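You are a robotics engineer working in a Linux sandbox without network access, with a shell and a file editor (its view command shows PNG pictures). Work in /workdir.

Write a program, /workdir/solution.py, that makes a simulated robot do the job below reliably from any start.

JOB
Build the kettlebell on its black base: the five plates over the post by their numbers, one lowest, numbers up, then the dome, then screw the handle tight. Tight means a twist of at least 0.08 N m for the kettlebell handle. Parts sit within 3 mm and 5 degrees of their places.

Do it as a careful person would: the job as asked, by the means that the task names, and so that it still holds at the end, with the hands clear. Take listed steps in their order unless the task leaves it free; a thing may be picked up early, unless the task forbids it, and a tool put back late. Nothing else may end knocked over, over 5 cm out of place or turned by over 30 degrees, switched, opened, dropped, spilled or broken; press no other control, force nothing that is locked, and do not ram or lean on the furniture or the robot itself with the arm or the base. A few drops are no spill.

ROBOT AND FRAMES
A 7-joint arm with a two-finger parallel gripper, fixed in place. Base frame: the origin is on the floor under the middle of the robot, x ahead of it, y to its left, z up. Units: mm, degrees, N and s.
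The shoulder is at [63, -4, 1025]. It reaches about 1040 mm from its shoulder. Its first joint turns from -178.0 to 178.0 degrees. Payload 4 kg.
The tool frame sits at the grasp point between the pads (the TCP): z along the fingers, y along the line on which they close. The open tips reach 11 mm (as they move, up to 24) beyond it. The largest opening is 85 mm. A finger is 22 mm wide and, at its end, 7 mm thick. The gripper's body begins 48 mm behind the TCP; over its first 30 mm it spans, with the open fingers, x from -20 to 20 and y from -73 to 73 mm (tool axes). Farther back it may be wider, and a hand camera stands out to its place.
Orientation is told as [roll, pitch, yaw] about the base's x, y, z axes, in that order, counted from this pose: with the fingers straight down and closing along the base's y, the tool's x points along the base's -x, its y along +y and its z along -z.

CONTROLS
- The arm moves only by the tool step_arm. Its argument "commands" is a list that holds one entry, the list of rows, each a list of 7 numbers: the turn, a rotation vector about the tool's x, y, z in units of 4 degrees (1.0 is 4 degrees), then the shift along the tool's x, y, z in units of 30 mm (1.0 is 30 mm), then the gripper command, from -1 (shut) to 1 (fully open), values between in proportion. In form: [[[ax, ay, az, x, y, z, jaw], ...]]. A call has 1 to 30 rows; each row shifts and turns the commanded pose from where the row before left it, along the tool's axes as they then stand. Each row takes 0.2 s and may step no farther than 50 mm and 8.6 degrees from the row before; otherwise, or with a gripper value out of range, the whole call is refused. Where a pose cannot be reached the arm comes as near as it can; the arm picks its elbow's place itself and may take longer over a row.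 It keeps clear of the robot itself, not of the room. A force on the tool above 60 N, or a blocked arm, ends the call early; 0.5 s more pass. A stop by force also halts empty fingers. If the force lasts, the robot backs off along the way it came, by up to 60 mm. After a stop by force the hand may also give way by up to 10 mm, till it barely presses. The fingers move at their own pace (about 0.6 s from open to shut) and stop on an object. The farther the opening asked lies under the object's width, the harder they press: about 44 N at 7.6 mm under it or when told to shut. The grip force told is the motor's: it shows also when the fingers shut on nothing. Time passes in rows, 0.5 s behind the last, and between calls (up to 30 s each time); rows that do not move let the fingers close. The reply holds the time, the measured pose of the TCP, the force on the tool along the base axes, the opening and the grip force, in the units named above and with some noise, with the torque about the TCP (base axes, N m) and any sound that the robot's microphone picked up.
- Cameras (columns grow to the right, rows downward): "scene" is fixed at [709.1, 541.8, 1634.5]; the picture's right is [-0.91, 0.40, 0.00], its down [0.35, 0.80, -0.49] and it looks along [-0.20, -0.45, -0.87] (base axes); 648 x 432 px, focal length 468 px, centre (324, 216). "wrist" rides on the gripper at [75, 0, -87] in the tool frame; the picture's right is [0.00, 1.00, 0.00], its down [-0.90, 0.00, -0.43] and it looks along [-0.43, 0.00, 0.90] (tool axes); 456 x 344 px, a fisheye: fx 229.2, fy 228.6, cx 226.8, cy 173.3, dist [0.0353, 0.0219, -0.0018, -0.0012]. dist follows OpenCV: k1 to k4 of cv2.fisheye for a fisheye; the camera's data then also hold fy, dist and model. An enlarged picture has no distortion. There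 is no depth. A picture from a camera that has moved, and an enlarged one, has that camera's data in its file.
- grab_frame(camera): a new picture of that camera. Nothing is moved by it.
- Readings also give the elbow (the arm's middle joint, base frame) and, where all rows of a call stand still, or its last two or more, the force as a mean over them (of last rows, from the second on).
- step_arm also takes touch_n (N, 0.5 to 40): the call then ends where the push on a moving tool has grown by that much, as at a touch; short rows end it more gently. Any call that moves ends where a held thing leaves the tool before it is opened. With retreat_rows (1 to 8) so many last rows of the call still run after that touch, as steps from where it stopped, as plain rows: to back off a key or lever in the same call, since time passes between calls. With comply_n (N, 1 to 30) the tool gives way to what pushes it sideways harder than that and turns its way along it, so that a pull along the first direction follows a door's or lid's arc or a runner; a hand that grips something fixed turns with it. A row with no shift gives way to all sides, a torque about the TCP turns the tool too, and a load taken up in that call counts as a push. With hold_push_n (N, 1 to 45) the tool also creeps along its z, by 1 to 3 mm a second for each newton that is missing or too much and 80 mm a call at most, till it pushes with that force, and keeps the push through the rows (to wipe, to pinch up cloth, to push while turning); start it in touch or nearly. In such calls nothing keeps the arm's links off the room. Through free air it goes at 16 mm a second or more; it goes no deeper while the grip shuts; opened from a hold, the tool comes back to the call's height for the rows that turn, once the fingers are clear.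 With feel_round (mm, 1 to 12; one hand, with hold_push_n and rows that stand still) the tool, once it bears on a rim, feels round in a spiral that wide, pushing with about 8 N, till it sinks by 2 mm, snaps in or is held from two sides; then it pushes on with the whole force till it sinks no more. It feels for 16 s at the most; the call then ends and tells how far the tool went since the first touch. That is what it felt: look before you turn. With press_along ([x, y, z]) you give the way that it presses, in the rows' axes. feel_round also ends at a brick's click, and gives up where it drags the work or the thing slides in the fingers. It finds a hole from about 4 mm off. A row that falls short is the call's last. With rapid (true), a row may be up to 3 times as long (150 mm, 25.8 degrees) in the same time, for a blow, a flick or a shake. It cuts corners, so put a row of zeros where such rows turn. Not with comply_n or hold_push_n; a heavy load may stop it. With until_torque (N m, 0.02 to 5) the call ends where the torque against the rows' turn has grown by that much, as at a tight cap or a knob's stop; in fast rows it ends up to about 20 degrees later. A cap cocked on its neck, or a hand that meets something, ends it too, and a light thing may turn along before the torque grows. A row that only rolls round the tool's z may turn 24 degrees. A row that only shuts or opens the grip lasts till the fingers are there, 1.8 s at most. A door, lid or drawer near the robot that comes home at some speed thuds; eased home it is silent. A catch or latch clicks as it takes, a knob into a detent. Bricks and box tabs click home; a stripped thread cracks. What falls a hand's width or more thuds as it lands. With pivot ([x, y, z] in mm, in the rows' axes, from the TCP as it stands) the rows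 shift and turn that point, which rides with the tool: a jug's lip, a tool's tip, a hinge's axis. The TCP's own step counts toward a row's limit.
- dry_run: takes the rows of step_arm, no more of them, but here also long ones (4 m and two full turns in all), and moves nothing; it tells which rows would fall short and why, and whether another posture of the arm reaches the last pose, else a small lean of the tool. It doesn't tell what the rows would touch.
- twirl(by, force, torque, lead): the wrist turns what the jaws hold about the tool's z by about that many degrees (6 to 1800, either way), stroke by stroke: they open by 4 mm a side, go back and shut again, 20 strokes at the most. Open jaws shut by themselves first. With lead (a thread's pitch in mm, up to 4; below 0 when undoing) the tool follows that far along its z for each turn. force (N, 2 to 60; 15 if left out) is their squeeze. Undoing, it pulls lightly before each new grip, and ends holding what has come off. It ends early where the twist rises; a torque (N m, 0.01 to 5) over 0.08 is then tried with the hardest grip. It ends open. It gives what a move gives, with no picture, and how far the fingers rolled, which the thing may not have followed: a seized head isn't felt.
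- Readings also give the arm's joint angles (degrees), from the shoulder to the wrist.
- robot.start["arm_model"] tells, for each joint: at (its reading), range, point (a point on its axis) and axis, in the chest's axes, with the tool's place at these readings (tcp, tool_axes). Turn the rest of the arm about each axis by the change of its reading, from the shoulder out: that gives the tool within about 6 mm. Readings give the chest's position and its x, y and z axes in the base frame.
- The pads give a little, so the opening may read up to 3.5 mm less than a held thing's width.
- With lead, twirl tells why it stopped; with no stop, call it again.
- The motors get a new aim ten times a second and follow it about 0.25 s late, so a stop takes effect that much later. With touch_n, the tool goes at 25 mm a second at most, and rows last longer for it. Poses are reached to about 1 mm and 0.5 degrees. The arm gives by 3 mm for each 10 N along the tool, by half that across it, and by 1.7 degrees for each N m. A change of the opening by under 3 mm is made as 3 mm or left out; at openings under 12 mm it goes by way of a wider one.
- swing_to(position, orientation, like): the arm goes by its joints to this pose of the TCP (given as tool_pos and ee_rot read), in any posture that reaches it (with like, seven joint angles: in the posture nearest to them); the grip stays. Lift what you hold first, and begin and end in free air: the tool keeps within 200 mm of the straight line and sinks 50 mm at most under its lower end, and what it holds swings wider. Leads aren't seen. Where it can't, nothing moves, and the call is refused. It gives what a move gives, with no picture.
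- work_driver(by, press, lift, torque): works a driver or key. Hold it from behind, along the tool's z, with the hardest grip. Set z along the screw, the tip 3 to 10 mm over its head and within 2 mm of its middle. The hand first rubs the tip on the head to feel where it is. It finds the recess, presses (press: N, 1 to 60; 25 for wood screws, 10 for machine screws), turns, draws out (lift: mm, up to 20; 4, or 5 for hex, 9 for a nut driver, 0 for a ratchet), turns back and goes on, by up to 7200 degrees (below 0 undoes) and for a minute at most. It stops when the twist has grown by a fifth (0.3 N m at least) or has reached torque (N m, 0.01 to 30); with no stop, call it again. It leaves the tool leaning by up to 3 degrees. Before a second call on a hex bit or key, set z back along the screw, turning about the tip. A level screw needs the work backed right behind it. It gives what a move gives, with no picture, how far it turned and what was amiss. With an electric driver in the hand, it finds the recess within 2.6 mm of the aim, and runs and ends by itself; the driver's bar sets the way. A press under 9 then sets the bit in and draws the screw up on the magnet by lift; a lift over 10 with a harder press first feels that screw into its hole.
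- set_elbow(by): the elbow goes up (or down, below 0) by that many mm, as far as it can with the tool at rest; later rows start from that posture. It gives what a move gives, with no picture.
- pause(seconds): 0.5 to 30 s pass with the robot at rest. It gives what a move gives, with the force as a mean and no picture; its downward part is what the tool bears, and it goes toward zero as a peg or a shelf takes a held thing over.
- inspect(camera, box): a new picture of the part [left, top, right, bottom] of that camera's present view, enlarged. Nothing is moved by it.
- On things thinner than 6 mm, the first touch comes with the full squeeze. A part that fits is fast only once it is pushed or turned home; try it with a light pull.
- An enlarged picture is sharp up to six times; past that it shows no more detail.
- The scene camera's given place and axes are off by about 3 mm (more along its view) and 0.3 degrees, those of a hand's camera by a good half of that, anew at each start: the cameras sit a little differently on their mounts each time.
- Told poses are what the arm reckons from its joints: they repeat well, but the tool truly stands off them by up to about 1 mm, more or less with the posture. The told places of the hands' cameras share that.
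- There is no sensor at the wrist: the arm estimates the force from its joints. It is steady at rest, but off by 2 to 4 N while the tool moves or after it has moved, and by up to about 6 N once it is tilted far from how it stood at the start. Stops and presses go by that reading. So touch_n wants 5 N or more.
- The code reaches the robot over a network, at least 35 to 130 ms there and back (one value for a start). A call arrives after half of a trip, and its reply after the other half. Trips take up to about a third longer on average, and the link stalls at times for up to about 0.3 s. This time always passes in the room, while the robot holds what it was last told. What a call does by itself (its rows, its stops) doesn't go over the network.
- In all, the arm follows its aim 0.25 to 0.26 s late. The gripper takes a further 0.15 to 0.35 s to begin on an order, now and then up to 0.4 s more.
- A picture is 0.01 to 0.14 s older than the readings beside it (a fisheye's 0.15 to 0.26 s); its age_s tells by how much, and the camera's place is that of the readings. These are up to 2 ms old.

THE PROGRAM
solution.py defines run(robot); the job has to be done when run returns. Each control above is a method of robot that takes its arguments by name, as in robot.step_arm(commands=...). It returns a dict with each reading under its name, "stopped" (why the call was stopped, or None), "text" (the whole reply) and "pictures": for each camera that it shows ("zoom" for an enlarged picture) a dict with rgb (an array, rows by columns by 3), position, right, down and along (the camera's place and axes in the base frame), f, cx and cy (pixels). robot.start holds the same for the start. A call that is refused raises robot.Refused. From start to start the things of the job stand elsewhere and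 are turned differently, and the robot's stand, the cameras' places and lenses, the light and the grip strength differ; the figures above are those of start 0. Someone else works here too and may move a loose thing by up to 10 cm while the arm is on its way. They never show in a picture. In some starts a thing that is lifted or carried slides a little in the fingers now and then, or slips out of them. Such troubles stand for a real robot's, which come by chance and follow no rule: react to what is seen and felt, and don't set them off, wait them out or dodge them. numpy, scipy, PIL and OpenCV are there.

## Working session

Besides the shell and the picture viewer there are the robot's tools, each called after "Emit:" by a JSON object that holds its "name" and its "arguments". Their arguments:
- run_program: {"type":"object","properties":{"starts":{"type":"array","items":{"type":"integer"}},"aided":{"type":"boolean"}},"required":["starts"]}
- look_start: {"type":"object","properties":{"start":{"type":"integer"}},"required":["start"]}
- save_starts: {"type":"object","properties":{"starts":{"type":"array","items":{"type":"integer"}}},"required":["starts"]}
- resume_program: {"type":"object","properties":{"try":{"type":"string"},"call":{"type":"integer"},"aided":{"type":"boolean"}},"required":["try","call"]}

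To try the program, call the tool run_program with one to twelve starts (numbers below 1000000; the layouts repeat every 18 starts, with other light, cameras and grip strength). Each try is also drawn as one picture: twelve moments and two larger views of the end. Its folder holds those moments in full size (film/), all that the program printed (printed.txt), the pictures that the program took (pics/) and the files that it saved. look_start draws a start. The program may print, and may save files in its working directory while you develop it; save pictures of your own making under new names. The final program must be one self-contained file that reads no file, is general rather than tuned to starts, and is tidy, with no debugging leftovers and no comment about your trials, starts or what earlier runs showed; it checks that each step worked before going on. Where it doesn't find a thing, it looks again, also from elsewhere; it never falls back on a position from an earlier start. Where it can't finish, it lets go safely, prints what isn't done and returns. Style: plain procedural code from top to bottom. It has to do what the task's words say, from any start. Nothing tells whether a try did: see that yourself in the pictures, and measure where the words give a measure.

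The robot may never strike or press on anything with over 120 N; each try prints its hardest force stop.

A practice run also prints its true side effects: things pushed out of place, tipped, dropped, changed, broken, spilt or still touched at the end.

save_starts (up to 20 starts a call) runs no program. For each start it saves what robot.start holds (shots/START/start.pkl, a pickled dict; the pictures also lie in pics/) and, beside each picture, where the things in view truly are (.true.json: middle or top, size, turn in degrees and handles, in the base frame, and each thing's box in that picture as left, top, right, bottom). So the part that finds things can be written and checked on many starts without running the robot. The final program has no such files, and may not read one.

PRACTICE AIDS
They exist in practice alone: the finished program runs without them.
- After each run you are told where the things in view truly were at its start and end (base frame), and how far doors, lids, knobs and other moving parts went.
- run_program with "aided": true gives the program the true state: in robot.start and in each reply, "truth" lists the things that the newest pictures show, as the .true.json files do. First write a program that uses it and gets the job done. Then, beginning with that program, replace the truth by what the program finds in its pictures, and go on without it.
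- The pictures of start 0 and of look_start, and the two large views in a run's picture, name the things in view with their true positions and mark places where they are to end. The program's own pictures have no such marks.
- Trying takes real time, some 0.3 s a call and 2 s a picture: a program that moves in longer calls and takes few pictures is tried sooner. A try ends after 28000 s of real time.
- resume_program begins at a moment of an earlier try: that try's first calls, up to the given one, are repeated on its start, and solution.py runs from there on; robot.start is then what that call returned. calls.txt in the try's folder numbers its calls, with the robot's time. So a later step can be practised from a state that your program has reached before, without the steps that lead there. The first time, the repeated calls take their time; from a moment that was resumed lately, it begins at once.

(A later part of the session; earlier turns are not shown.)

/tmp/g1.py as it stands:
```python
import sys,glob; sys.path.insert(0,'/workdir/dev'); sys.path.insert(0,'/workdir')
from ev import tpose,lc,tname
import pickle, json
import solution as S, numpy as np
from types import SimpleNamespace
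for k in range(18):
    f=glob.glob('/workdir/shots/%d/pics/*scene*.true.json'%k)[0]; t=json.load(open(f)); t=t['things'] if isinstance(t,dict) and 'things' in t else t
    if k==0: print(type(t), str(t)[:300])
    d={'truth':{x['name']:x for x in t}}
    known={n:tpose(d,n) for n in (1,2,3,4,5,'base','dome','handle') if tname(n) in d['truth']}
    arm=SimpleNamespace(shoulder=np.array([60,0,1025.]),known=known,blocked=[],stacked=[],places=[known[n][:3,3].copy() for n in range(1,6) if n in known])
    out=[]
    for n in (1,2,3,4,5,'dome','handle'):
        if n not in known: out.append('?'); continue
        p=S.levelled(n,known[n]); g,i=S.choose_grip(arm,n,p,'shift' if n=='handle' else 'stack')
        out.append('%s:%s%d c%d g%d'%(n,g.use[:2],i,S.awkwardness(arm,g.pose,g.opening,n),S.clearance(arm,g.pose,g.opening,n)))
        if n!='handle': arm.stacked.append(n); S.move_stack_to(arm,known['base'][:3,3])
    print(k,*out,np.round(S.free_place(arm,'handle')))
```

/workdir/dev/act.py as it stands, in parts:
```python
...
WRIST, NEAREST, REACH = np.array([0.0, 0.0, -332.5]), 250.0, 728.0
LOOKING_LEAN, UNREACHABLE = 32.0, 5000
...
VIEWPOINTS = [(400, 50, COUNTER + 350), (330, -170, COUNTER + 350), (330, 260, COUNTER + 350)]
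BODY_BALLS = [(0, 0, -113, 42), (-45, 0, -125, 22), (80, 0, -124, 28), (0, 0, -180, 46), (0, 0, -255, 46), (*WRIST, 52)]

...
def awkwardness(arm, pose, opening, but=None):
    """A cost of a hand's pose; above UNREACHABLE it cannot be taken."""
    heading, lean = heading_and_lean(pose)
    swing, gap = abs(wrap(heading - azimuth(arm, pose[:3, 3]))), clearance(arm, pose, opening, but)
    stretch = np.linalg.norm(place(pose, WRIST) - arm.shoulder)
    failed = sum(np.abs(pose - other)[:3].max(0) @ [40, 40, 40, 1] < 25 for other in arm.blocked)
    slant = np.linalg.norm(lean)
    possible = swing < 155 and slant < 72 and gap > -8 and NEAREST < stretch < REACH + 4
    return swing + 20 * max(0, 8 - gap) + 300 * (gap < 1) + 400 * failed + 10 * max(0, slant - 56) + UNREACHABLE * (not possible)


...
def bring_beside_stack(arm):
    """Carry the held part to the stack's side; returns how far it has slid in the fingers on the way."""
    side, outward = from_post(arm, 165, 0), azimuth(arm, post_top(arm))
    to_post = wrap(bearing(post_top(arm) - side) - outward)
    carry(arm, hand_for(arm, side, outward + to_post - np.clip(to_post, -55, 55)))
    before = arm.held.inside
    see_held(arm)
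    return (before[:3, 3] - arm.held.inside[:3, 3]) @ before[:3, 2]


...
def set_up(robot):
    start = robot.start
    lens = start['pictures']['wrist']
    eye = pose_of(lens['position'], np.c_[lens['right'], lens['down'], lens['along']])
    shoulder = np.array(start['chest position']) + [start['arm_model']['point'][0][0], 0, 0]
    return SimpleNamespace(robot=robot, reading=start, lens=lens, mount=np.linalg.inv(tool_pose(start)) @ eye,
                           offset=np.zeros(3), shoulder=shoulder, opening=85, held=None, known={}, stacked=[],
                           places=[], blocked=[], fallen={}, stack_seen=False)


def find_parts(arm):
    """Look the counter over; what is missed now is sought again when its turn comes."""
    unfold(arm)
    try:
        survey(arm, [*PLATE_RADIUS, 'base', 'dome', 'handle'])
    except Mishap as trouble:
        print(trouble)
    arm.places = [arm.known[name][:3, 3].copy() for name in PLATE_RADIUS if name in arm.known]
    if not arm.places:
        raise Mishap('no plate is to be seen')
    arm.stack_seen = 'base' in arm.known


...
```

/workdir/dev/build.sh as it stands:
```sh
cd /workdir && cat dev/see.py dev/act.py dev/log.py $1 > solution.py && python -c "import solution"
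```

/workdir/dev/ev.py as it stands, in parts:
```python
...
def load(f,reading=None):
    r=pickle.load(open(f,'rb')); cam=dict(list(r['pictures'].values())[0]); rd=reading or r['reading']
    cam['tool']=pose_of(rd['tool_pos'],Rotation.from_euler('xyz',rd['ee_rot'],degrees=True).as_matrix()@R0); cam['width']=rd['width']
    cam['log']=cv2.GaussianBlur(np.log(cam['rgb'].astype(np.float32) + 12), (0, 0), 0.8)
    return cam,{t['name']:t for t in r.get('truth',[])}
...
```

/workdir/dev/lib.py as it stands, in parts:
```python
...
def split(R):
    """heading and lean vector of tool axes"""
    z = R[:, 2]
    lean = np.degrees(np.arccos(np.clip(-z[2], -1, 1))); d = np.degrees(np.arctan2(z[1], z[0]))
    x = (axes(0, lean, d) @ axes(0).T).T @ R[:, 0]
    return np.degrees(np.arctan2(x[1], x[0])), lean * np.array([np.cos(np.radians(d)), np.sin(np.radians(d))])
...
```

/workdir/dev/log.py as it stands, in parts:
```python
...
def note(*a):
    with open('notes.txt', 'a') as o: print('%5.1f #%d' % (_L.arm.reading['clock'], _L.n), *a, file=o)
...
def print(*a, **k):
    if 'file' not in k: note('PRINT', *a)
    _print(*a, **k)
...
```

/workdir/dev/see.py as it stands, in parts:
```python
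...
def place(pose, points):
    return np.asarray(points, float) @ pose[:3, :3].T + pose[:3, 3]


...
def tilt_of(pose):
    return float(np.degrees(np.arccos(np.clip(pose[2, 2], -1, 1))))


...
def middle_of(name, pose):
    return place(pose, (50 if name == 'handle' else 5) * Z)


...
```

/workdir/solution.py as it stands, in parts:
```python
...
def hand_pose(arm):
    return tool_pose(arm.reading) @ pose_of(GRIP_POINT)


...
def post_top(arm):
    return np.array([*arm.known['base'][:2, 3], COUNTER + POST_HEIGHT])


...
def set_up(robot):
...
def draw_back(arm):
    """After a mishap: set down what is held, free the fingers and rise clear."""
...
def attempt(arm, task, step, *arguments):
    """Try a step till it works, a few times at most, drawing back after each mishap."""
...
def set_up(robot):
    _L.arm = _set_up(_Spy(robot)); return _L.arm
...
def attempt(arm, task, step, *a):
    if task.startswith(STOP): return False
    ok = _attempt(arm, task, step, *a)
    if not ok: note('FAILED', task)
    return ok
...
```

View /tmp/o.png

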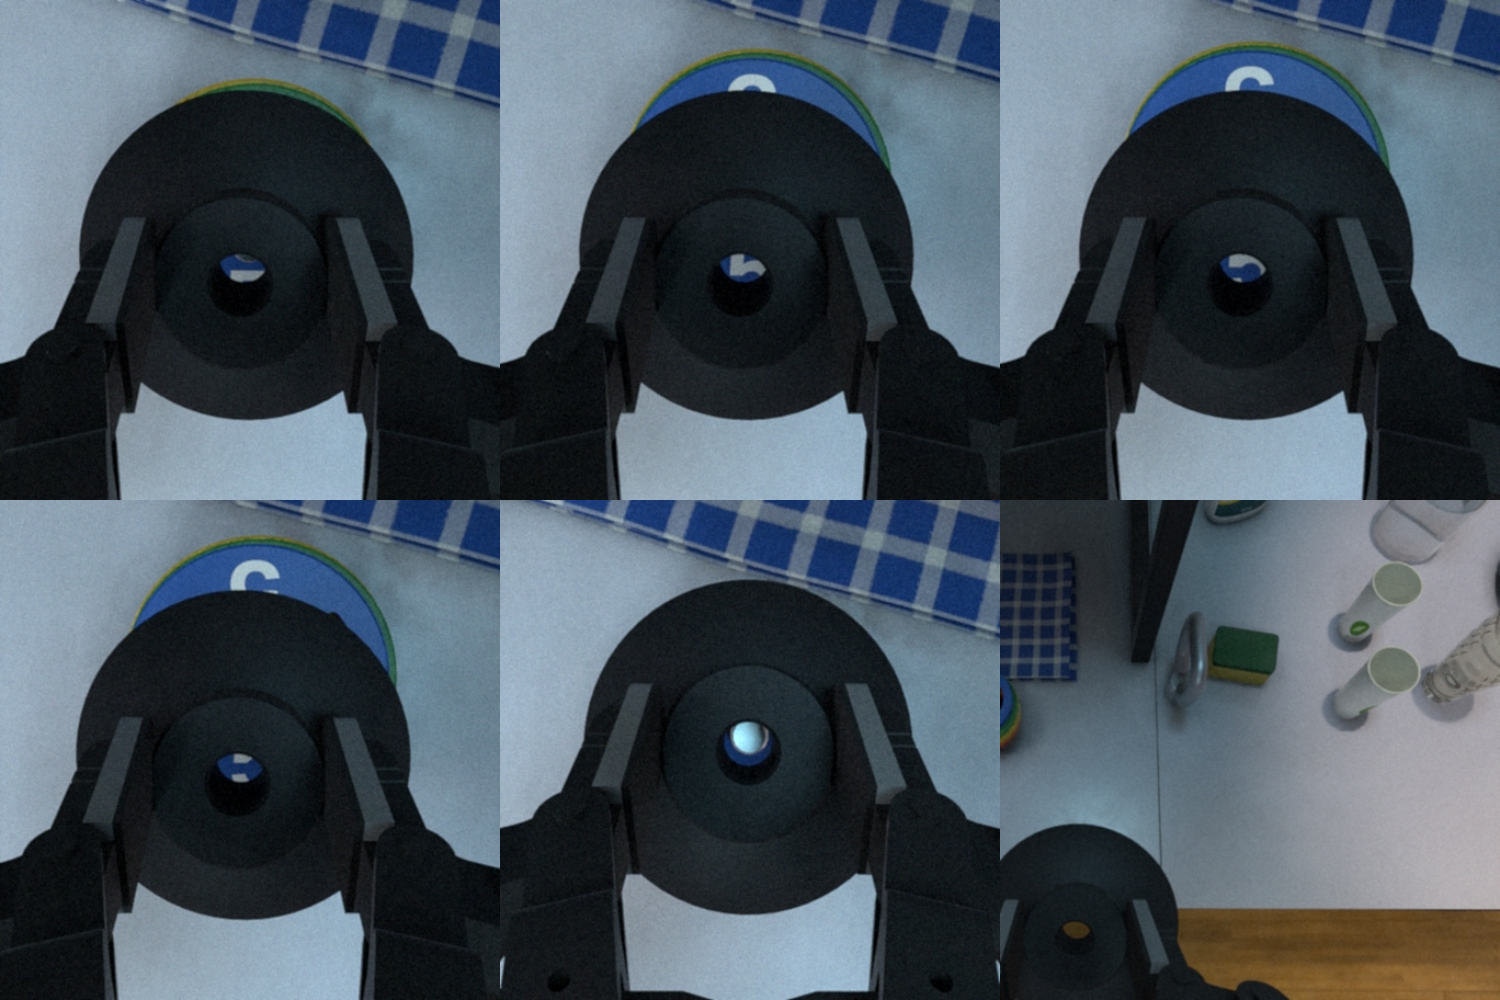

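```bash
cd /workdir && sh dev/build.sh && sed -i 's/blocked=\[\],stacked/far=1e9,blocked=[],stacked/' /tmp/g1.py && python /tmp/g1.py | tail -18 > /tmp/before.txt; python - <<'E'
s=open('dev/act.py').read()
s=s.replace("""    slant = np.linalg.norm(lean)
    possible = swing < 155 and slant < 72 and gap > -8 and NEAREST < stretch < REACH + 4
    return swing + 20 * max(0, 8 - gap) + 300 * (gap < 1) + 400 * failed + 10 * max(0, slant - 56) + UNREACHABLE * (not possible)
""","""    beyond = np.max(place(pose, BODY_BALLS[:, :3])[:, 0] + BODY_BALLS[:, 3]) - arm.far_side
    slant = np.linalg.norm(lean)
    possible = swing < 155 and slant < 72 and gap > -8 and NEAREST < stretch < REACH + 4
    return (swing + 20 * max(0, 8 - gap) + 300 * (gap < 1) + 400 * failed + 10 * max(0, slant - 56)
            + 5 * max(0, beyond) + UNREACHABLE * (not possible))
""")
s=s.replace("""BODY_BALLS = [(0, 0, -113, 42), (-45, 0, -125, 22), (80, 0, -124, 28), (0, 0, -180, 46), (0, 0, -255, 46), (*WRIST, 52)]""",
"""BODY_BALLS = np.array([(0, 0, -113, 42), (-45, 0, -125, 22), (80, 0, -124, 28), (0, 0, -180, 46), (0, 0, -255, 46),
                       (*WRIST, 52)])""")
s=s.replace("places=[], blocked=[], fallen={}, stack_seen=False)","places=[], far_side=np.inf, blocked=[], fallen={}, stack_seen=False)")
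s=s.replace("""    arm.stack_seen = 'base' in arm.known
""","""    arm.far_side = max(middle_of(name, pose)[0] for name, pose in arm.known.items()) + 52
    arm.stack_seen = 'base' in arm.known
""")
s=s.replace("""    return (before[:3, 3] - arm.held.inside[:3, 3]) @ before[:3, 2]
""","""    change = np.linalg.inv(before) @ arm.held.inside
    note('slide', round(-change[2, 3], 1), round(tilt_of(change), 1))
    return max(-change[2, 3], 0.45 * tilt_of(change))
""")
open('dev/act.py','w').write(s)
E
sh dev/build.sh; sed -i "s/    out=\[\]/    arm.far_side=max(S.middle_of(n,p)[0] for n,p in known.items())+52; out=[round(arm.far_side),round(known['base'][0,3]),np.round(S.middle_of('handle',known['handle'])[:2]),round(S.tilt_of(known['handle']))]/" /tmp/g1.py;  python /tmp/g1.py | tail -18 | cut -c1-170; echo; cut -c1-170 /tmp/before.txt | awk '{print $1,$(NF-7),$(NF-6),$(NF-5),$(NF-4)}'
python - <<'E'
import glob,re,numpy as np
T={'plate':[],'dome':[]}
z=np.array([-np.sin(np.radians(32)),0,np.cos(np.radians(32))])
for f in glob.glob('/workdir/runs/02[23]*/notes.txt')+glob.glob('/workdir/runs/018*/notes.txt'):
    prev=''
    for l in open(f):
        w=l.split()
        if w[2]=='held' and prev=='grip' and w[3]!='handle':
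            r=np.array(re.findall(r'\[([^\]]*)\]',l)[1].split(),float)
            T['dome' if w[3]=='dome' else 'plate'].append(np.linalg.norm(r-(r@z)*z))
        prev=w[2]
for k,v in T.items(): print(k,len(v),np.round(np.sort(v)[-12:],1),np.median(v))
E
```

```text
0 810 674 [ 758. -204.] 98 1:st0 c12 g8 2:st0 c40 g8 3:st0 c8 g8 4:st10 c22 g8 5:st1 c72 g8 dome:st28 c0 g10 handle:sh7 c32 g8 [ 550. -214.  760.]
1 690 638 [ 616. -230.] 97 1:st1 c15 g8 2:st0 c49 g8 3:st0 c19 g8 4:st10 c47 g8 5:st2 c17 g8 dome:st28 c0 g13 handle:sh7 c28 g8 [ 452. -135.  760.]
2 783 697 [ 710. -178.] 98 1:st0 c14 g8 2:st10 c36 g8 3:st10 c37 g8 4:st0 c69 g8 5:st10 c1 g8 dome:st28 c0 g12 handle:sh7 c77 g8 [ 527. -158.  760.]
3 747 668 [ 658. -241.] 98 1:st10 c10 g8 2:st0 c86 g8 3:st0 c42 g8 4:st0 c50 g8 5:st10 c24 g8 dome:st28 c0 g20 handle:sh7 c1 g8 [ 518. -205.  760.]
4 841 736 [ 789. -187.] 98 1:st0 c86 g8 2:st0 c29 g8 3:st0 c22 g8 4:st10 c2 g8 5:st10 c74 g8 dome:st28 c0 g20 handle:sh1 c1 g8 [ 577. -216.  760.]
5 740 637 [ 671. -146.] 98 1:st0 c80 g8 2:st0 c51 g8 3:st0 c2 g8 4:st12 c102 g8 5:st10 c62 g8 dome:st28 c0 g20 handle:sh7 c75 g8 [ 538. -148.  760.]
6 693 579 [ 600. -180.] 98 1:st0 c17 g8 2:st0 c66 g8 3:st0 c18 g8 4:st10 c43 g8 5:st10 c42 g8 dome:st28 c0 g20 handle:sh7 c23 g8 [ 466. -158.  760.]
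7 777 712 [ 690. -173.] 98 1:st10 c49 g8 2:st0 c43 g8 3:st0 c32 g8 4:st10 c0 g8 5:st10 c52 g8 dome:st28 c0 g13 handle:sh1 c7 g8 [ 545. -173.  760.]
8 722 632 [ 667. -173.] 98 1:st0 c46 g7 2:st0 c28 g8 3:st0 c58 g8 4:st10 c87 g8 5:st0 c92 g8 dome:st28 c0 g20 handle:sh1 c28 g8 [ 513. -159.  760.]
9 798 624 [ 643. -250.] 98 1:st0 c70 g8 2:st0 c73 g8 3:st0 c51 g8 4:st10 c75 g8 5:st0 c5 g8 dome:st28 c0 g20 handle:sh0 c22 g8 [ 501. -221.  760.]
10 794 681 [ 742. -112.] 0 1:st0 c15 g8 2:st0 c85 g8 3:st10 c67 g7 4:st0 c21 g8 5:st0 c28 g8 dome:st28 c0 g20 handle:sh1 c9 g74 [ 525. -124.  760.]
11 699 616 [ 647. -130.] 98 1:st10 c64 g8 2:st0 c46 g8 3:st0 c28 g7 4:st2 c120 g8 5:st0 c29 g8 dome:st28 c0 g20 handle:sh1 c18 g8 [ 465. -121.  760.]
12 677 598 [598. -94.] 98 1:st0 c5 g8 2:st10 c29 g8 3:st0 c81 g8 4:st10 c45 g8 5:st10 c54 g8 dome:st28 c0 g20 handle:sh7 c63 g8 [ 470. -100.  760.]
13 761 686 [ 708. -217.] 98 1:st10 c4 g8 2:st0 c25 g8 3:st0 c69 g8 4:st10 c31 g8 5:st10 c26 g8 dome:st28 c0 g15 handle:sh7 c122 g8 [ 554. -208.  760.]
14 782 730 [ 727. -173.] 98 1:st0 c6 g8 2:st0 c39 g8 3:st10 c79 g8 4:st10 c90 g8 5:st0 c5 g8 dome:st28 c0 g20 handle:sh7 c31 g8 [546. -94. 760.]
15 739 687 [ 675. -104.] 98 1:st10 c0 g8 2:st0 c41 g8 3:st0 c63 g8 4:st0 c31 g8 5:st0 c63 g8 dome:st28 c0 g20 handle:sh7 c9 g8 [523. -99. 760.]
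16 727 675 [ 647. -139.] 98 1:st0 c54 g8 2:st10 c70 g8 3:st0 c33 g8 4:st0 c8 g8 5:st0 c67 g8 dome:st28 c0 g20 handle:sh7 c19 g8 [ 498. -112.  760.]
17 781 714 [ 686. -130.] 98 1:st0 c41 g8 2:st10 c56 g8 3:st0 c13 g8 4:st0 c36 g8 5:st0 c13 g8 dome:st28 c0 g20 handle:sh7 c53 g8 [ 549. -110.  760.]

0 g10 handle:sh7 c7 g8
1 g13 handle:sh6 c29 g8
2 g12 handle:sh7 c77 g8
3 g20 handle:sh6 c1 g8
4 g20 handle:sh1 c1 g8
5 g20 handle:sh6 c74 g8
6 g20 handle:sh6 c23 g8
7 g13 handle:sh0 c6 g8
8 g20 handle:sh0 c28 g8
9 g20 handle:sh0 c22 g8
10 g20 handle:sh0 c9 g79
11 g20 handle:sh0 c18 g8
12 g20 handle:sh6 c63 g8
13 g15 handle:sh1 c66 g8
14 c0 g20 handle:sh6 c31
15 c0 g20 handle:sh6 c9
16 g20 handle:sh6 c19 g8
17 g20 handle:sh6 c53 g8
plate 80 [2.3 2.6 2.6 3.1 3.3 3.5 3.6 3.6 4.1 4.4 4.9 4.9] 1.1119713146023535
dome 18 [0.3 0.3 0.3 0.4 0.4 0.4 0.5 0.5 0.7 0.8 0.9 9.1] 0.37229146133313673
```

```bash
cd /workdir && python - <<'E'
s=open('dev/act.py').read()
s=s.replace("""    arm.far_side = max(middle_of(name, pose)[0] for name, pose in arm.known.items()) + 52
""","""    arm.far_side = max(middle_of(name, pose)[0] + (112 if name == 'base' else 52) for name, pose in arm.known.items())
""")
open('dev/act.py','w').write(s)
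E
sh dev/build.sh; sed -i "s/max(S.middle_of(n,p)\[0\] for n,p in known.items())+52/max(S.middle_of(n,p)[0]+(112 if n=='base' else 52) for n,p in known.items())/" /tmp/g1.py;  python /tmp/g1.py | tail -18 | cut -c1-170 | sed 's/1:st.*dome:st28 c0//'
for s in 81 83 89; do echo == $s; grep -E "DROP|PRINT|dome pinch|dome down|choice (dome|handle)|lead" runs/023_start$s/notes.txt | awk '$1>230' | cut -c1-150; done
```

```text
0 810 674 [ 758. -204.] 98  g10 handle:sh7 c32 g8 [ 550. -214.  760.]
1 750 638 [ 616. -230.] 97  g13 handle:sh6 c29 g8 [ 452. -135.  760.]
2 809 697 [ 710. -178.] 98  g12 handle:sh7 c77 g8 [ 527. -158.  760.]
3 780 668 [ 658. -241.] 98  g20 handle:sh7 c1 g8 [ 518. -205.  760.]
4 848 736 [ 789. -187.] 98  g20 handle:sh1 c1 g8 [ 577. -216.  760.]
5 749 637 [ 671. -146.] 98  g20 handle:sh7 c74 g8 [ 538. -148.  760.]
6 693 579 [ 600. -180.] 98  g20 handle:sh7 c23 g8 [ 466. -158.  760.]
7 824 712 [ 690. -173.] 98  g13 handle:sh0 c6 g8 [ 545. -173.  760.]
8 744 632 [ 667. -173.] 98  g20 handle:sh1 c28 g8 [ 513. -159.  760.]
9 798 624 [ 643. -250.] 98  g20 handle:sh0 c22 g8 [ 501. -221.  760.]
10 794 681 [ 742. -112.] 0  g20 handle:sh1 c9 g74 [ 525. -124.  760.]
11 728 616 [ 647. -130.] 98  g20 handle:sh1 c18 g8 [ 465. -121.  760.]
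12 710 598 [598. -94.] 98  g20 handle:sh7 c63 g8 [ 470. -100.  760.]
13 798 686 [ 708. -217.] 98  g15 handle:sh1 c66 g8 [ 554. -208.  760.]
14 842 730 [ 727. -173.] 98  g20 handle:sh6 c31 g8 [546. -94. 760.]
15 799 687 [ 675. -104.] 98  g20 handle:sh6 c9 g8 [523. -99. 760.]
16 787 675 [ 647. -139.] 98  g20 handle:sh6 c19 g8 [ 498. -112.  760.]
17 826 714 [ 686. -130.] 98  g20 handle:sh6 c53 g8 [ 549. -110.  760.]
== 81
251.9 #41 DROP dome d 11 ([24.0, -71.0, 46.0], 'tilt', 67, 'yaw', 12.0)
251.9 #41 PRINT put on the dome: dropped
259.0 #45 lead dome [650.  18. 796.] True 0.38 (array([634.3,  10. , 807. ]), 66)
265.8 #49 lead dome [646.  14. 802.] True 0.75 (array([647.3,  18. , 802. ]), 66)
265.8 #50 lead dome [598.  -6. 876.] True 0.64 (array([649.9,  17.9, 799.2]), 63)
275.0 #51 choice dome 24 stack 35 23.3
311.1 #58 choice handle 0 shift 28 7.7
335.3 #60 choice handle 0 upend 17 7.4
375.6 #64 choice handle 0 screw 34 79.2
387.5 #65 PRINT start the handle on its thread: the part slipped out of the fingers
393.0 #68 lead handle [ 500. -208.  810.] False 0.89 (array([ 500.8, -209.2,  809.9]), 0)
400.3 #70 choice handle 0 screw 37 78.0
424.0 #71 DROP handle d 28 ([-41.0, -117.0, 16.0], 'tilt', 98, 'yaw', 149.0)
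424.0 #71 PRINT start the handle on its thread: dropped
438.3 #74 lead handle [588. -32. 776.] False 0.91 (array([585.2, -32. , 776. ]), 98)
443.3 #75 choice handle 1 shift 68 5.8
455.9 #76 PRINT start the handle on its thread: the part slipped out of the fingers
461.5 #79 lead handle [568. -40. 776.] False 0.94 (array([568.8, -38.5, 775.8]), 98)
466.6 #80 choice handle 1 shift 52 6.4
493.5 #82 choice handle 0 upend 56 5.4
531.4 #86 choice handle 0 screw 34 78.4
771.9 #90 PRINT The kettlebell is built.
== 83
250.0 #38 choice dome 28 stack 0 19.6
271.5 #41 DROP dome d 14 ([11.0, -74.0, 46.0], 'tilt', 65, 'yaw', -54.0)
271.5 #41 PRINT put on the dome: dropped
278.2 #45 lead dome [625.  69. 802.] True 0.69 (array([628.9,  66.2, 795. ]), 61)
278.2 #46 lead dome [585.  61. 876.] True 0.65 (array([623.4,  76.3, 801. ]), 70)
278.2 #47 lead dome [633.  85. 765.] True 0.73 (array([629.5,  66.5, 794.2]), 61)
290.4 #48 choice dome 20 stack 54 24.0
323.6 #55 choice handle 0 shift 33 7.3
352.0 #57 choice handle 0 upend 21 7.3
391.1 #61 choice handle 0 screw 34 79.0
412.1 #62 DROP handle d 35 ([-24.0, -132.0, 16.0], 'tilt', 98, 'yaw', 180.0)
412.1 #62 PRINT start the handle on its thread: dropped
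422.4 #65 lead handle [592.   4. 776.] False 0.9 (array([591.2,   5. , 776.1]), 98)
428.1 #66 choice handle 0 shift 53 5.6
452.6 #68 choice handle 0 upend 59 5.3
491.2 #72 choice handle 0 screw 34 77.9
726.8 #76 PRINT The kettlebell is built.
== 89
241.2 #41 DROP dome d 17 ([1.0, -108.0, 13.0], 'tilt', 0, 'yaw', -104.0)
241.2 #41 PRINT put on the dome: dropped
252.3 #44 choice dome 32 stack 20 14.3
287.6 #50 choice handle 6 shift 72 7.1
314.2 #52 choice handle 6 upend 26 6.9
352.2 #56 choice handle 2 screw 34 78.7
374.7 #57 DROP handle d 5 ([2.0, -1.0, 159.0], 'tilt', 0, 'yaw', 0.0)
374.7 #57 PRINT start the handle on its thread: dropped
384.6 #60 lead handle [792. 232. 810.] False 0.36 (array([791.5, 230.6, 810. ]), 0)
384.6 #61 lead handle [ 844. -204.  776.] False 0.36 (array([ 830.6, -202.3,  776.1]), 98)
384.6 #62 lead handle [848. 236. 810.] False 0.34 (array([802.8, 229.9, 810. ]), 0)
384.6 #63 lead handle [ 748. -376.  810.] False 0.32 (array([ 755. , -361.2,  810. ]), 0)
384.6 #65 lead handle [811. 221. 810.] True 0.52 (array([819.3, 225.5, 933.7]), 29)
384.6 #66 lead handle [759. 189. 924.] True 0.4 (array([751.2, 188.5, 926.7]), 21)
384.6 #67 lead handle [707. 173. 924.] True 0.43 (array([740. , 210. , 921.3]), 21)
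384.6 #68 lead handle [847. 245. 821.] True 0.4 (array([875.1, 242.1, 823.3]), 156)
488.1 #71 lead handle [420.  68. 810.] False 0.52 (array([415.9,  63.5, 809.9]), 0)
488.1 #72 lead handle [ 836. -208.  776.] False 0.38 (array([ 826.7, -223.3,  776.2]), 98)
488.1 #73 lead handle [856. -96. 810.] False 0.46 (array([859. , -57.4, 810. ]), 0)
488.1 #74 lead handle [ 856. -360.  810.] False 0.33 (array([ 894.1, -381.6,  810. ]), 0)
488.1 #76 lead handle [819. 177. 924.] True 0.48 (array([778.4, 140.8, 812.2]), 53)
488.1 #77 lead handle [775. 149. 924.] True 0.6 (array([786.3, 105.9, 809.5]), 131)
488.1 #78 lead handle [715. 189. 924.] True 0.37 (array([688.7, 171.2, 927.4]), 26)
488.1 #79 lead handle [839. 213. 908.] True 0.54 (array([811.8, 183.4, 810. ]), 75)
595.4 #82 lead handle [424. 252. 810.] False 0.31 (array([438. , 219. , 810.1]), 0)
595.4 #83 lead handle [840. 156. 810.] False 0.48 (array([816.6, 147.1, 810. ]), 0)
595.4 #84 lead handle [428. 212. 810.] False 0.27 (array([461.6, 225.4, 810. ]), 0)
595.4 #85 lead handle [ 836. -196.  776.] False 0.35 (array([ 854.5, -202.4,  776.3]), 98)
595.4 #87 lead handle [827. 149. 810.] True 0.52 (array([832.5, 105.8, 811.9]), 47)
595.4 #88 lead handle [671. 205. 790.] True 0.35 (array([670.7, 196.9, 797.4]), 73)
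595.4 #89 lead handle [655. 189. 924.] True 0.48 (array([690.5, 195.2, 923.1]), 20)
595.4 #90 lead handle [711. 181. 924.] True 0.75 (array([708.1, 181.5, 918.9]), 3)
700.5 #91 choice handle 2 shift 16 76.1
730.7 #94 choice handle 2 screw 0 77.7
968.8 #98 PRINT The kettlebell is built.
```

```bash
cd /workdir && grep DROP runs/019*/notes.txt runs/020*/notes.txt runs/021*/notes.txt | cut -c1-150; cat dev/harness2.py; ls runs/019_start81 | head -5; sed -n 1,5p runs/019_start81/calls.txt | cut -c1-200
```

```text
runs/019_start75/notes.txt:289.8 #41 DROP dome d 17 ([58.0, -268.0, 13.0], 'tilt', 0, 'yaw', -59.0)
runs/019_start75/notes.txt:415.4 #55 DROP handle d 35 ([113.0, -145.0, 17.0], 'tilt', 99, 'yaw', -171.0)
runs/019_start79/notes.txt:321.4 #49 DROP dome d 30 ([1.0, -72.0, 47.0], 'tilt', 65, 'yaw', -87.0)
runs/019_start79/notes.txt:521.4 #82 DROP handle d 59 ([-95.0, -182.0, 16.0], 'tilt', 98, 'yaw', 156.0)
runs/019_start81/notes.txt:219.3 #29 DROP dome d 11 ([48.0, -57.0, 46.0], 'tilt', 68, 'yaw', 34.0)
runs/019_start82/notes.txt:264.4 #38 DROP dome d 20 ([-24.0, -182.0, 13.0], 'tilt', 180, 'yaw', -171.0)
runs/019_start83/notes.txt:219.7 #29 DROP dome d 14 ([60.0, -179.0, 13.0], 'tilt', 180, 'yaw', 111.0)
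runs/019_start89/notes.txt:213.9 #29 DROP dome d 17 ([6.0, -77.0, 47.0], 'tilt', 63, 'yaw', -82.0)
runs/019_start89/notes.txt:342.1 #46 DROP handle d 7 ([-11.0, -16.0, 156.0], 'tilt', 22, 'yaw', 15.0)


_aim = aim_at_post
_done = set()
def aim_at_post(arm):
    n = arm.held.name
    if n in FALL and n not in _done:
        _done.add(n)
        move(arm, shifted(hand_pose(arm), FALL[n] * Z), 20)
        lost = middle_of(n, held_pose(arm))
        set_opening(arm, arm.held.opening + 6)
        arm.fallen[n] = lost
        raise Mishap('let go from %d' % FALL[n])
    return _aim(arm)
FALL = {1: 133, 2: 45, 3: 70, 4: 90, 5: 110}
c001.pkl
c002.pkl
c003.pkl
c004.pkl
c005.pkl
1 1.4 s step_arm
2 9.5 s swing_to
3 10.5 s step_arm
4 11.4 s step_arm
5 11.5 s inspectgrep: runs/020*/notes.txt: No such file or directory
```

```bash
cd /workdir && grep -n grab_frame runs/019_start82/calls.txt runs/019_start83/calls.txt; grep -E "calibrate" runs/019_start8[23]/notes.txt; awk '$1>262 && $1<300' runs/019_start82/notes.txt | cut -c1-160 | head -12; ls runs/020_start79 runs/021_start60 | head -20; cat > /tmp/mkres.py <<'E'
import sys,pickle,re,numpy as np
run,pk,stop=sys.argv[1:4]
d=pickle.load(open('/workdir/runs/%s/%s.pkl'%(run,pk),'rb'))
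cal=[l for l in open('/workdir/runs/%s/notes.txt'%run) if ' calibrate ' in l][0]
off=[float(v) for v in re.search(r'\[([^\]]*)\]',cal).group(1).split()][2:]
import glob
first=[pickle.load(open(f,'rb')) for f in sorted(glob.glob('/workdir/runs/%s/c0*.pkl'%run))[:12]]
k0=[x for x in first if x['who']=='look_at'][0]['known']
print('''

def run(robot):
    r = robot.grab_frame(camera='wrist'); s = robot.pause(seconds=0.5)
    robot.start = dict(s, pictures=r['pictures'], arm_model={'point': [[60, 0, 0]]})
    arm = set_up(robot)
    arm.known = {k: np.array(v) for k, v in %r.items()}
    arm.stacked = %r; arm.offset = np.array(%r); arm.stack_seen = True
    arm.places = [np.array(p) for p in %r]; arm.far_side = post_top(arm)[0] + 112
    arm.opening = s['width']; arm.fallen[%s] = hand_pose(arm)[:3, 3]; arm.known.pop(%s, None)
    draw_back(arm)
    attempt(arm, 'dome', stack_part, 'dome')
'''%({k:np.round(v,4).tolist() for k,v in d['known'].items()},d['stacked'],off,[k0[n][:3,3].round(1).tolist() for n in range(1,6) if n in k0],stop,stop))
E
python /tmp/mkres.py 019_start82 c039 "'dome'" > /tmp/res.py; sh dev/build.sh /tmp/res.py; tail -12 solution.py | cut -c1-200
```

```text
runs/019_start82/calls.txt:160:160 266.1 s grab_frame
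runs/019_start83/calls.txt:134:134 221.4 s grab_frame
runs/019_start82/notes.txt: 36.4 #9 calibrate [ 5.12e+02  7.41e+01  6.00e-01 -3.00e-01  1.70e+00] [-0.2 -0.  -0.1 -0.  -0.2 -0.1  0.2  0.2  0.2]
runs/019_start83/notes.txt: 34.8 #6 calibrate [ 4.486e+02  5.340e+01  1.000e-01  9.000e-01 -1.000e-01] [ 0.1  0.   0.1  0.   0.1 -0.3 -0.1 -0.1  0.2]
264.4 #38 DROP dome d 20 ([-24.0, -182.0, 13.0], 'tilt', 180, 'yaw', -171.0)
264.4 #38 PRINT put on the dome: dropped
271.2 #40 search dome 0.47 [671.  -4. 765.]
276.2 #43 search dome 0.63 [674.   8. 765.]
283.5 #46 search dome 0.65 [674. -14. 765.]
283.5 #48 lead dome [617.  27. 837.] True 0.77 (array([655.8,  -1. , 789.3]), 0)
283.5 #49 lead dome [597.  39. 870.] True 0.75 (array([656.1,  -1.5, 788.7]), 0)
283.5 #50 lead dome [641.  23. 802.] True 0.79 (array([655.4,  -1.1, 789.6]), 0)
295.4 #51 look dome 25 0.94 (array([ 6.575e+02, -6.000e-01,  7.882e+02]), 4)
295.4 #51 choice dome 28 stack 0 42.5
298.0 #52 free dome 0.9 [ 6.576e+02 -5.000e-01  7.879e+02] 4.6
298.0 #52 close dome 0.9 [ 6.576e+02 -5.000e-01  7.879e+02]
runs/020_start79:
calls.txt
film
film.png
printed.txt
solution.py

runs/021_start60:
c001.pkl
c002.pkl
c003.pkl
c004.pkl
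c005.pkl
c006.pkl
c007.pkl
c008.pkl
c009.pkl
c010.pkl
c011.pkl
c012.pkl

def run(robot):
    r = robot.grab_frame(camera='wrist'); s = robot.pause(seconds=0.5)
    robot.start = dict(s, pictures=r['pictures'], arm_model={'point': [[60, 0, 0]]})
    arm = set_up(robot)
    arm.known = {k: np.array(v) for k, v in {'base': [[1.0, 0.0018, 0.0, 680.3725], [-0.0018, 1.0, -0.0, 182.4914], [-0.0, 0.0, 1.0, 760.0], [0.0, 0.0, 0.0, 1.0]], 'handle': [[1.0, 0.0003, 0.0, 739.40
    arm.stacked = [1, 2, 3, 4, 5]; arm.offset = np.array([0.6, -0.3, 1.7]); arm.stack_seen = True
    arm.places = [np.array(p) for p in [[510.0, 73.3, 760.1], [527.5, 394.0, 759.0], [503.3, -154.7, 759.6], [693.2, 340.8, 759.9], [483.5, 221.7, 759.9]]]; arm.far_side = post_top(arm)[0] + 112
    arm.opening = s['width']; arm.fallen['dome'] = hand_pose(arm)[:3, 3]; arm.known.pop('dome', None)
    draw_back(arm)
    attempt(arm, 'dome', stack_part, 'dome')
```

Emit:
{"name": "resume_program", "arguments": {"try": "019_start82", "call": 160, "aided": true}}

```text
start 82: the program ran to its end; ended at 356 s after 57 calls; force stops 0; side effects: none; picture: runs/024_start82/film.png
truly, at the start (base frame, mm): kettlebell base middle [681.0, 183.0, 816.0], turned -153.0 degrees; red weight plate middle [511.0, 75.0, 765.0], turned -96.0 degrees; orange weight plate middle [528.0, 395.0, 765.0], turned 36.0 degrees; yellow weight plate middle [505.0, -154.0, 765.0], turned 139.0 degrees; green weight plate middle [694.0, 343.0, 765.0], turned -83.0 degrees; blue weight plate middle [484.0, 224.0, 765.0], turned -91.0 degrees; kettlebell dome middle [650.0, 27.0, 773.0], turned 157.0 degrees; kettlebell handle middle [742.0, -112.0, 813.0], turned 0.0 degrees
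truly, at the end (base frame, mm): kettlebell base middle [681.0, 183.0, 816.0], turned -153.0 degrees; red weight plate middle [680.0, 183.0, 787.0], turned -74.0 degrees; orange weight plate middle [681.0, 184.0, 797.0], turned -74.0 degrees; yellow weight plate middle [680.0, 183.0, 807.0], turned 106.0 degrees; green weight plate middle [680.0, 183.0, 817.0], turned -73.0 degrees; blue weight plate middle [681.0, 183.0, 827.0], turned -74.0 degrees; kettlebell dome middle [680.0, 184.0, 845.0], turned -87.0 degrees; kettlebell handle middle [742.0, -112.0, 813.0], turned 0.0 degrees; tea towel middle [871.0, 213.0, 763.0], its own corners [[757.0, 46.0, 761.0], [761.0, 47.0, 763.0], [760.0, 54.0, 764.0], [760.0, 59.0, 766.0]], 26% lying open; tea tin middle [902.0, 72.0, 1216.0], turned -80.0 degrees; lid middle [902.0, 72.0, 1267.0], turned -80.0 degrees; sponge middle [790.0, -210.0, 776.0]
truly, parts that move: top left drawer unit drawer slides from 0 (shut) to 455 (open) mm: 0 at the start, 0 to 0 on the way, 0 at the end; second left drawer unit drawer slides from 0 (shut) to 455 (open) mm: 0 at the start, 0 to 0 on the way, 0 at the end; third left drawer unit drawer slides from 0 (shut) to 455 (open) mm: 0 at the start, 0 to 0 on the way, 0 at the end; left counter cupboard door turns from 0 (shut) to 108 (open) degrees: 0 at the start, 0 to 0 on the way, 0 at the end
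```

```bash
cd /workdir && cut -c1-170 runs/024_start82/notes.txt; python /tmp/mkres.py 019_start83 c030 "'dome'" > /tmp/res.py; sh dev/build.sh /tmp/res.py
```

```text
272.1 #2 search dome 0.48 [655.  -0. 765.]
272.1 #4 lead dome [639.  29. 802.] True 0.78 (array([657.1,  -1. , 786.1]), 1)
278.9 #5 look dome 25 0.95 (array([ 6.577e+02, -6.000e-01,  7.884e+02]), 5)
293.8 #5 dome pinch 12.4 [-3.1, -0.5, -2.5]
296.0 #5 dome pinch 12.4 [-2.3, 1.0, -8.5]
305.6 #5 dome down 828.0083401971413 11.5
320.4 #7 search dome 0.98 [653.  -4. 764.]
324.1 #8 look dome 25 0.98 (array([653.6,  -3.6, 763.9]), 1)
324.1 #8 choice dome 28 stack 0 18.9
325.9 #9 free dome 0.97 [653.6  -3.6 764.3] 1.4
325.9 #9 close dome 0.96 [653.4  -3.5 764.8]
331.6 #9 touch dome -0.3
333.5 #9 grip dome 40.9 40.5 [-0.  -0.2  2.1]
337.2 #10 held dome 0.99 [0.  1.2 0.4] [ 1.3 -0.6 -2.4]
337.2 #10 slide 0.3 0.6
337.2 #11 look 5 25 0.62 (array([681.8, 182. , 826.3]), 0)
345.6 #12 held dome 0.96 [ 0.  -0.4 -0.1] [-1.2  0.   1.5]
345.6 #12 tip 0.84
345.6 #12 aim [680.9 183.  873. ] [-0.  -0.2 14.1] 0.1
351.8 #12 down -0.2 [-2.3, -0.5, -3.4]
355.5 #13 look dome 25 0.73 (array([680.8, 182.7, 836.8]), 0)
355.5 #13 tip 0.95
355.5 #13 stack dome [680.8 182.7 831.8] 832.0 [681.3 182.4 873. ]
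```

Emit:
{"name": "resume_program", "arguments": {"try": "019_start83", "call": 134, "aided": true}}

```text
start 83: the program ran to its end; ended at 483 s after 145 calls; force stops 0; side effects: none; picture: runs/025_start83/film.png
truly, at the start (base frame, mm): kettlebell base middle [616.0, 135.0, 816.0], turned -101.0 degrees; red weight plate middle [449.0, 54.0, 765.0], turned 32.0 degrees; orange weight plate middle [441.0, 325.0, 765.0], turned -97.0 degrees; yellow weight plate middle [465.0, -151.0, 765.0], turned -139.0 degrees; green weight plate middle [645.0, 322.0, 765.0], turned 5.0 degrees; blue weight plate middle [434.0, 196.0, 765.0], turned -92.0 degrees; kettlebell dome middle [635.0, -4.0, 773.0], turned -88.0 degrees; kettlebell handle middle [647.0, -133.0, 776.0], turned 2.0 degrees; sponge middle [740.0, -260.0, 776.0]; top left drawer unit drawer middle [589.0, 150.0, 648.0], slid to 0.0 (shut 0.0, open 455.0); tea towel middle [821.0, 163.0, 763.0], its own corners [[707.0, -4.0, 761.0], [711.0, -3.0, 763.0], [710.0, 4.0, 764.0], [710.0, 9.0, 766.0]], 26% lying open; used paper cup middle [670.0, -430.0, 799.0], turned -70.0 degrees
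truly, at the end (base frame, mm): kettlebell base middle [616.0, 135.0, 816.0], turned -101.0 degrees; red weight plate middle [616.0, 135.0, 787.0], turned 105.0 degrees; orange weight plate middle [617.0, 135.0, 797.0], turned -77.0 degrees; yellow weight plate middle [617.0, 135.0, 807.0], turned -76.0 degrees; green weight plate middle [617.0, 135.0, 817.0], turned -75.0 degrees; blue weight plate middle [617.0, 135.0, 827.0], turned -75.0 degrees; kettlebell dome middle [575.0, 14.0, 773.0], turned 88.0 degrees; kettlebell handle middle [653.0, -176.0, 776.0], turned -24.0 degrees
truly, parts that move: top left drawer unit drawer slides from 0 (shut) to 455 (open) mm: 0 at the start, 0 to 0 on the way, 0 at the end; second left drawer unit drawer slides from 0 (shut) to 455 (open) mm: 0 at the start, 0 to 0 on the way, 0 at the end; third left drawer unit drawer slides from 0 (shut) to 455 (open) mm: 0 at the start, 0 to 0 on the way, 0 at the end; spray bottle trigger turns from 0 (shut) to 20 (open) degrees: -0 at the start, -0 to -0 on the way, -0 at the end
dome: stopped in row 20: the held thing left the tool; the commanded pose is now the measured one
dome: stopped in row 19: the held thing left the tool; the commanded pose is now the measured one
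dome: stopped in row 18: the held thing left the tool; the commanded pose is now the measured one
dome: stopped in row 11: the held thing left the tool; the commanded pose is now the measured one
dome: stopped in row 18: the held thing left the tool; the commanded pose is now the measured one
dome: stopped in row 15: the held thing left the tool; the commanded pose is now the measured one
dome: the arm fell short of a pose
dome: the arm fell short of a pose
dome: the arm fell short of a pose
```

```bash
cd /workdir && cut -c1-170 runs/025_start83/notes.txt | head -50; sed -n 8,26p runs/025_start83/moves.txt | cut -c1-210
```

```text
228.0 #2 search dome 0.43 [693. -52. 765.]
228.0 #4 lead dome [628. -18. 876.] True 0.79 (array([674.2, -44.4, 792.7]), 0)
234.0 #5 look dome 25 0.98 (array([675.5, -45.9, 789.3]), 3)
246.6 #5 dome pinch 12.4 [-1.3, 1.1, -0.4]
248.8 #5 dome pinch 12.0 [1.3, 2.3, -7.9]
253.1 #5 PRINT dome: stopped in row 20: the held thing left the tool; the commanded pose is now the measured one
263.4 #7 search dome 0.4 [691. -19. 765.]
263.4 #9 lead dome [679. -14. 775.] True 0.8 (array([676.4, -13.6, 788.1]), 2)
269.0 #10 look dome 25 0.97 (array([676.1, -15.6, 789.4]), 4)
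284.4 #10 dome pinch 12.4 [-1.6, 2.0, -0.9]
286.6 #10 dome pinch 12.4 [-0.2, 0.9, -6.6]
291.1 #10 PRINT dome: stopped in row 19: the held thing left the tool; the commanded pose is now the measured one
301.2 #12 search dome 0.42 [670.  -6. 765.]
301.2 #14 lead dome [652.   1. 786.] True 0.8 (array([655.7,  -0.8, 790.6]), 1)
306.8 #15 look dome 25 0.99 (array([656.9,  -1.8, 789.9]), 4)
323.1 #15 dome pinch 12.4 [-1.0, 1.2, -0.5]
325.3 #15 dome pinch 12.0 [-0.1, -0.2, -7.0]
329.4 #15 PRINT dome: stopped in row 18: the held thing left the tool; the commanded pose is now the measured one
341.5 #17 search dome 0.49 [649.  12. 765.]
341.5 #19 lead dome [625.  18. 796.] True 0.89 (array([635.3,  16. , 790.7]), 1)
346.7 #20 look dome 25 0.98 (array([636. ,  15.5, 789.3]), 4)
360.2 #20 dome pinch 12.0 [-0.8, 1.2, -1.1]
362.4 #20 dome pinch 12.0 [-0.1, 1.4, -8.4]
365.3 #20 PRINT dome: stopped in row 11: the held thing left the tool; the commanded pose is now the measured one
375.5 #22 search dome 0.51 [632.  23. 765.]
375.5 #24 lead dome [608.  28. 796.] True 0.84 (array([619.6,  25.7, 786.7]), 3)
380.8 #25 look dome 25 0.95 (array([619. ,  25.2, 789.4]), 5)
395.1 #25 dome pinch 12.0 [-1.3, 0.5, -1.7]
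397.2 #25 dome pinch 12.0 [-2.3, -1.1, -9.4]
401.3 #25 PRINT dome: stopped in row 18: the held thing left the tool; the commanded pose is now the measured one
410.4 #27 search dome 0.52 [620.  28. 765.]
410.4 #29 lead dome [611.  29. 775.] True 0.87 (array([606.9,  29.7, 789.3]), 2)
415.5 #30 look dome 25 0.98 (array([607.6,  29.5, 789.2]), 4)
432.4 #30 dome pinch 13.2 [-3.7, 2.7, -2.5]
434.6 #30 dome pinch 12.4 [0.1, -3.6, -9.1]
438.1 #30 PRINT dome: stopped in row 15: the held thing left the tool; the commanded pose is now the measured one
449.8 #32 search dome 0.52 [587.  13. 765.]
449.8 #34 lead dome [579.  13. 775.] True 0.89 (array([570.2,  15.5, 789. ]), 41)
456.1 #34 PRINT dome: the arm fell short of a pose
466.0 #34 PRINT dome: the arm fell short of a pose
476.0 #34 PRINT dome: the arm fell short of a pose
245.0 step_arm 9 {} [652.8, -44.3, 819.2] [50.1, -0.1, -94.1] F [-2.1, 1.5, -1.1] T [-0.11, 0.07, 0.04] w 35.9 0.5 [24.0, 50.9, 40.6, 125.1, 27.1, -45.8, 46.4] None  []
246.6 step_arm 2 {} [652.9, -44.1, 819.4] [49.7, 0.2, -94.1] F [-1.3, 1.1, -0.4] T [0.05, 0.08, 0.13] w 12.4 22.8 [23.6, 50.5, 40.2, 124.9, 27.9, -45.1, 46.0] None  []
248.8 step_arm 8 {} [652.2, -44.3, 863.5] [50.3, 0.0, -94.6] F [1.3, 2.3, -7.9] T [-0.06, 0.42, 0.03] w 12.0 22.8 [25.0, 43.4, 41.7, 125.1, 31.6, -39.2, 44.8] None  []
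253.1 step_arm 25 {} [652.7, -44.8, 863.2] [-44.2, 25.9, 110.0] F [-0.8, 0.8, 0.3] T [-0.04, 0.16, 0.08] w 0.0 18.2 [-8.6, 37.5, -5.4, 123.4, -4.1, -30.8, -49.0] stopped in row 20: the held thing left the tool;
254.5 step_arm 2 {} [652.7, -44.7, 863.3] [-44.1, 25.9, 110.1] F [0.1, 0.8, -0.3] T [-0.13, 0.11, 0.09] w 12.0 0.0 [-8.7, 37.5, -5.5, 123.4, -4.0, -30.7, -49.0] None  []
256.1 step_arm 5 {} [652.6, -44.5, 915.7] [-44.2, 26.0, 110.1] F [-0.2, 1.1, -0.5] T [-0.11, 0.01, 0.02] w 12.0 0.0 [-8.6, 29.7, -5.3, 121.7, -5.1, -21.3, -48.4] None  []
257.9 step_arm 6 {} [593.1, -40.2, 1034.6] [-44.2, 25.9, 110.1] F [1.0, 0.5, -0.2] T [0.0, 0.16, -0.04] w 12.0 0.0 [-7.7, 8.5, -3.4, 122.7, -7.4, -1.0, -47.2] None  []
261.4 swing_to 0 {'position': [387.81185692263665, 50.0, 1129.505106211598], 'orientation': [1.2722218725854067e-14, 31.999999999999, 180.0], 'like': [8.669681588313232, 0, 0, 100, 0, 50, 0]} [387.4, 49.7, 1129
262.4 step_arm 2 {} [387.7, 49.7, 1129.0] [0.1, 32.0, -179.8] F [1.1, 1.8, 0.1] T [-0.15, 0.3, 0.08] w 12.0 0.0 [10.4, -19.7, -3.7, 114.9, 7.7, 53.8, -16.8] None  []
263.4 step_arm 2 {} [388.3, 50.6, 1130.1] [0.1, 32.0, -179.8] F [-0.7, 1.1, 0.5] T [-0.09, 0.15, 0.16] w 12.0 0.2 [10.3, -19.6, -3.8, 114.7, 7.7, 53.9, -16.9] None  []
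269.0 step_arm 11 {} [663.4, -15.2, 919.6] [-0.4, 32.1, 178.5] F [0.0, 2.0, 0.3] T [-0.22, 0.12, 0.07] w 48.7 0.0 [-1.6, 29.2, 0.4, 102.8, -2.9, 16.0, 3.1] None  []
273.1 step_arm 16 {} [611.7, -13.2, 915.1] [50.0, -0.1, -91.7] F [0.5, 1.8, 1.0] T [-0.19, 0.28, 0.12] w 35.9 0.2 [21.2, 28.3, 29.8, 130.4, 24.4, -29.0, 60.3] None  []
275.2 step_arm 8 {} [612.6, -14.3, 798.9] [49.9, -0.1, -91.3] F [-1.3, 0.4, 2.0] T [-0.01, 0.32, 0.41] w 35.9 0.1 [19.0, 49.9, 28.4, 132.3, 16.4, -51.3, 62.4] None  []
276.2 step_arm 2 {} [611.6, -13.7, 800.6] [49.9, -0.1, -91.3] F [0.0, 1.5, 0.7] T [-0.03, 0.35, 0.18] w 35.9 0.1 [19.1, 49.6, 28.5, 132.5, 16.3, -51.3, 62.4] None  []
277.2 step_arm 2 {} [612.4, -14.3, 799.2] [49.9, -0.1, -91.3] F [0.3, 2.3, 1.5] T [-0.13, 0.49, -0.07] w 35.9 0.1 [19.0, 49.9, 28.4, 132.3, 16.4, -51.3, 62.4] None  []
278.2 step_arm 2 {} [612.5, -13.4, 800.5] [50.2, 0.3, -91.8] F [0.2, 1.3, 0.0] T [-0.13, 0.27, 0.08] w 35.9 0.0 [19.2, 49.8, 28.3, 132.4, 15.8, -51.5, 62.1] None  []
280.6 step_arm 9 {} [637.1, -14.9, 799.6] [49.9, -0.1, -91.3] F [-1.9, 1.6, 1.0] T [-0.22, 0.08, 0.05] w 35.9 0.2 [18.5, 50.0, 27.9, 127.7, 17.3, -47.1, 61.2] None  []
283.0 step_arm 9 {} [653.8, -14.3, 818.5] [49.9, -0.1, -91.3] F [-0.4, 0.7, -3.5] T [-0.08, 0.03, 0.12] w 35.9 1.1 [18.2, 47.0, 27.7, 124.8, 19.3, -41.6, 60.1] None  []
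284.4 step_arm 2 {} [653.6, -14.2, 818.3] [49.9, -0.1, -91.3] F [-1.6, 2.0, -0.9] T [-0.13, -0.05, -0.04] w 12.4 22.9 [18.2, 47.0, 27.6, 124.8, 19.3, -41.6, 60.0] None  []
```

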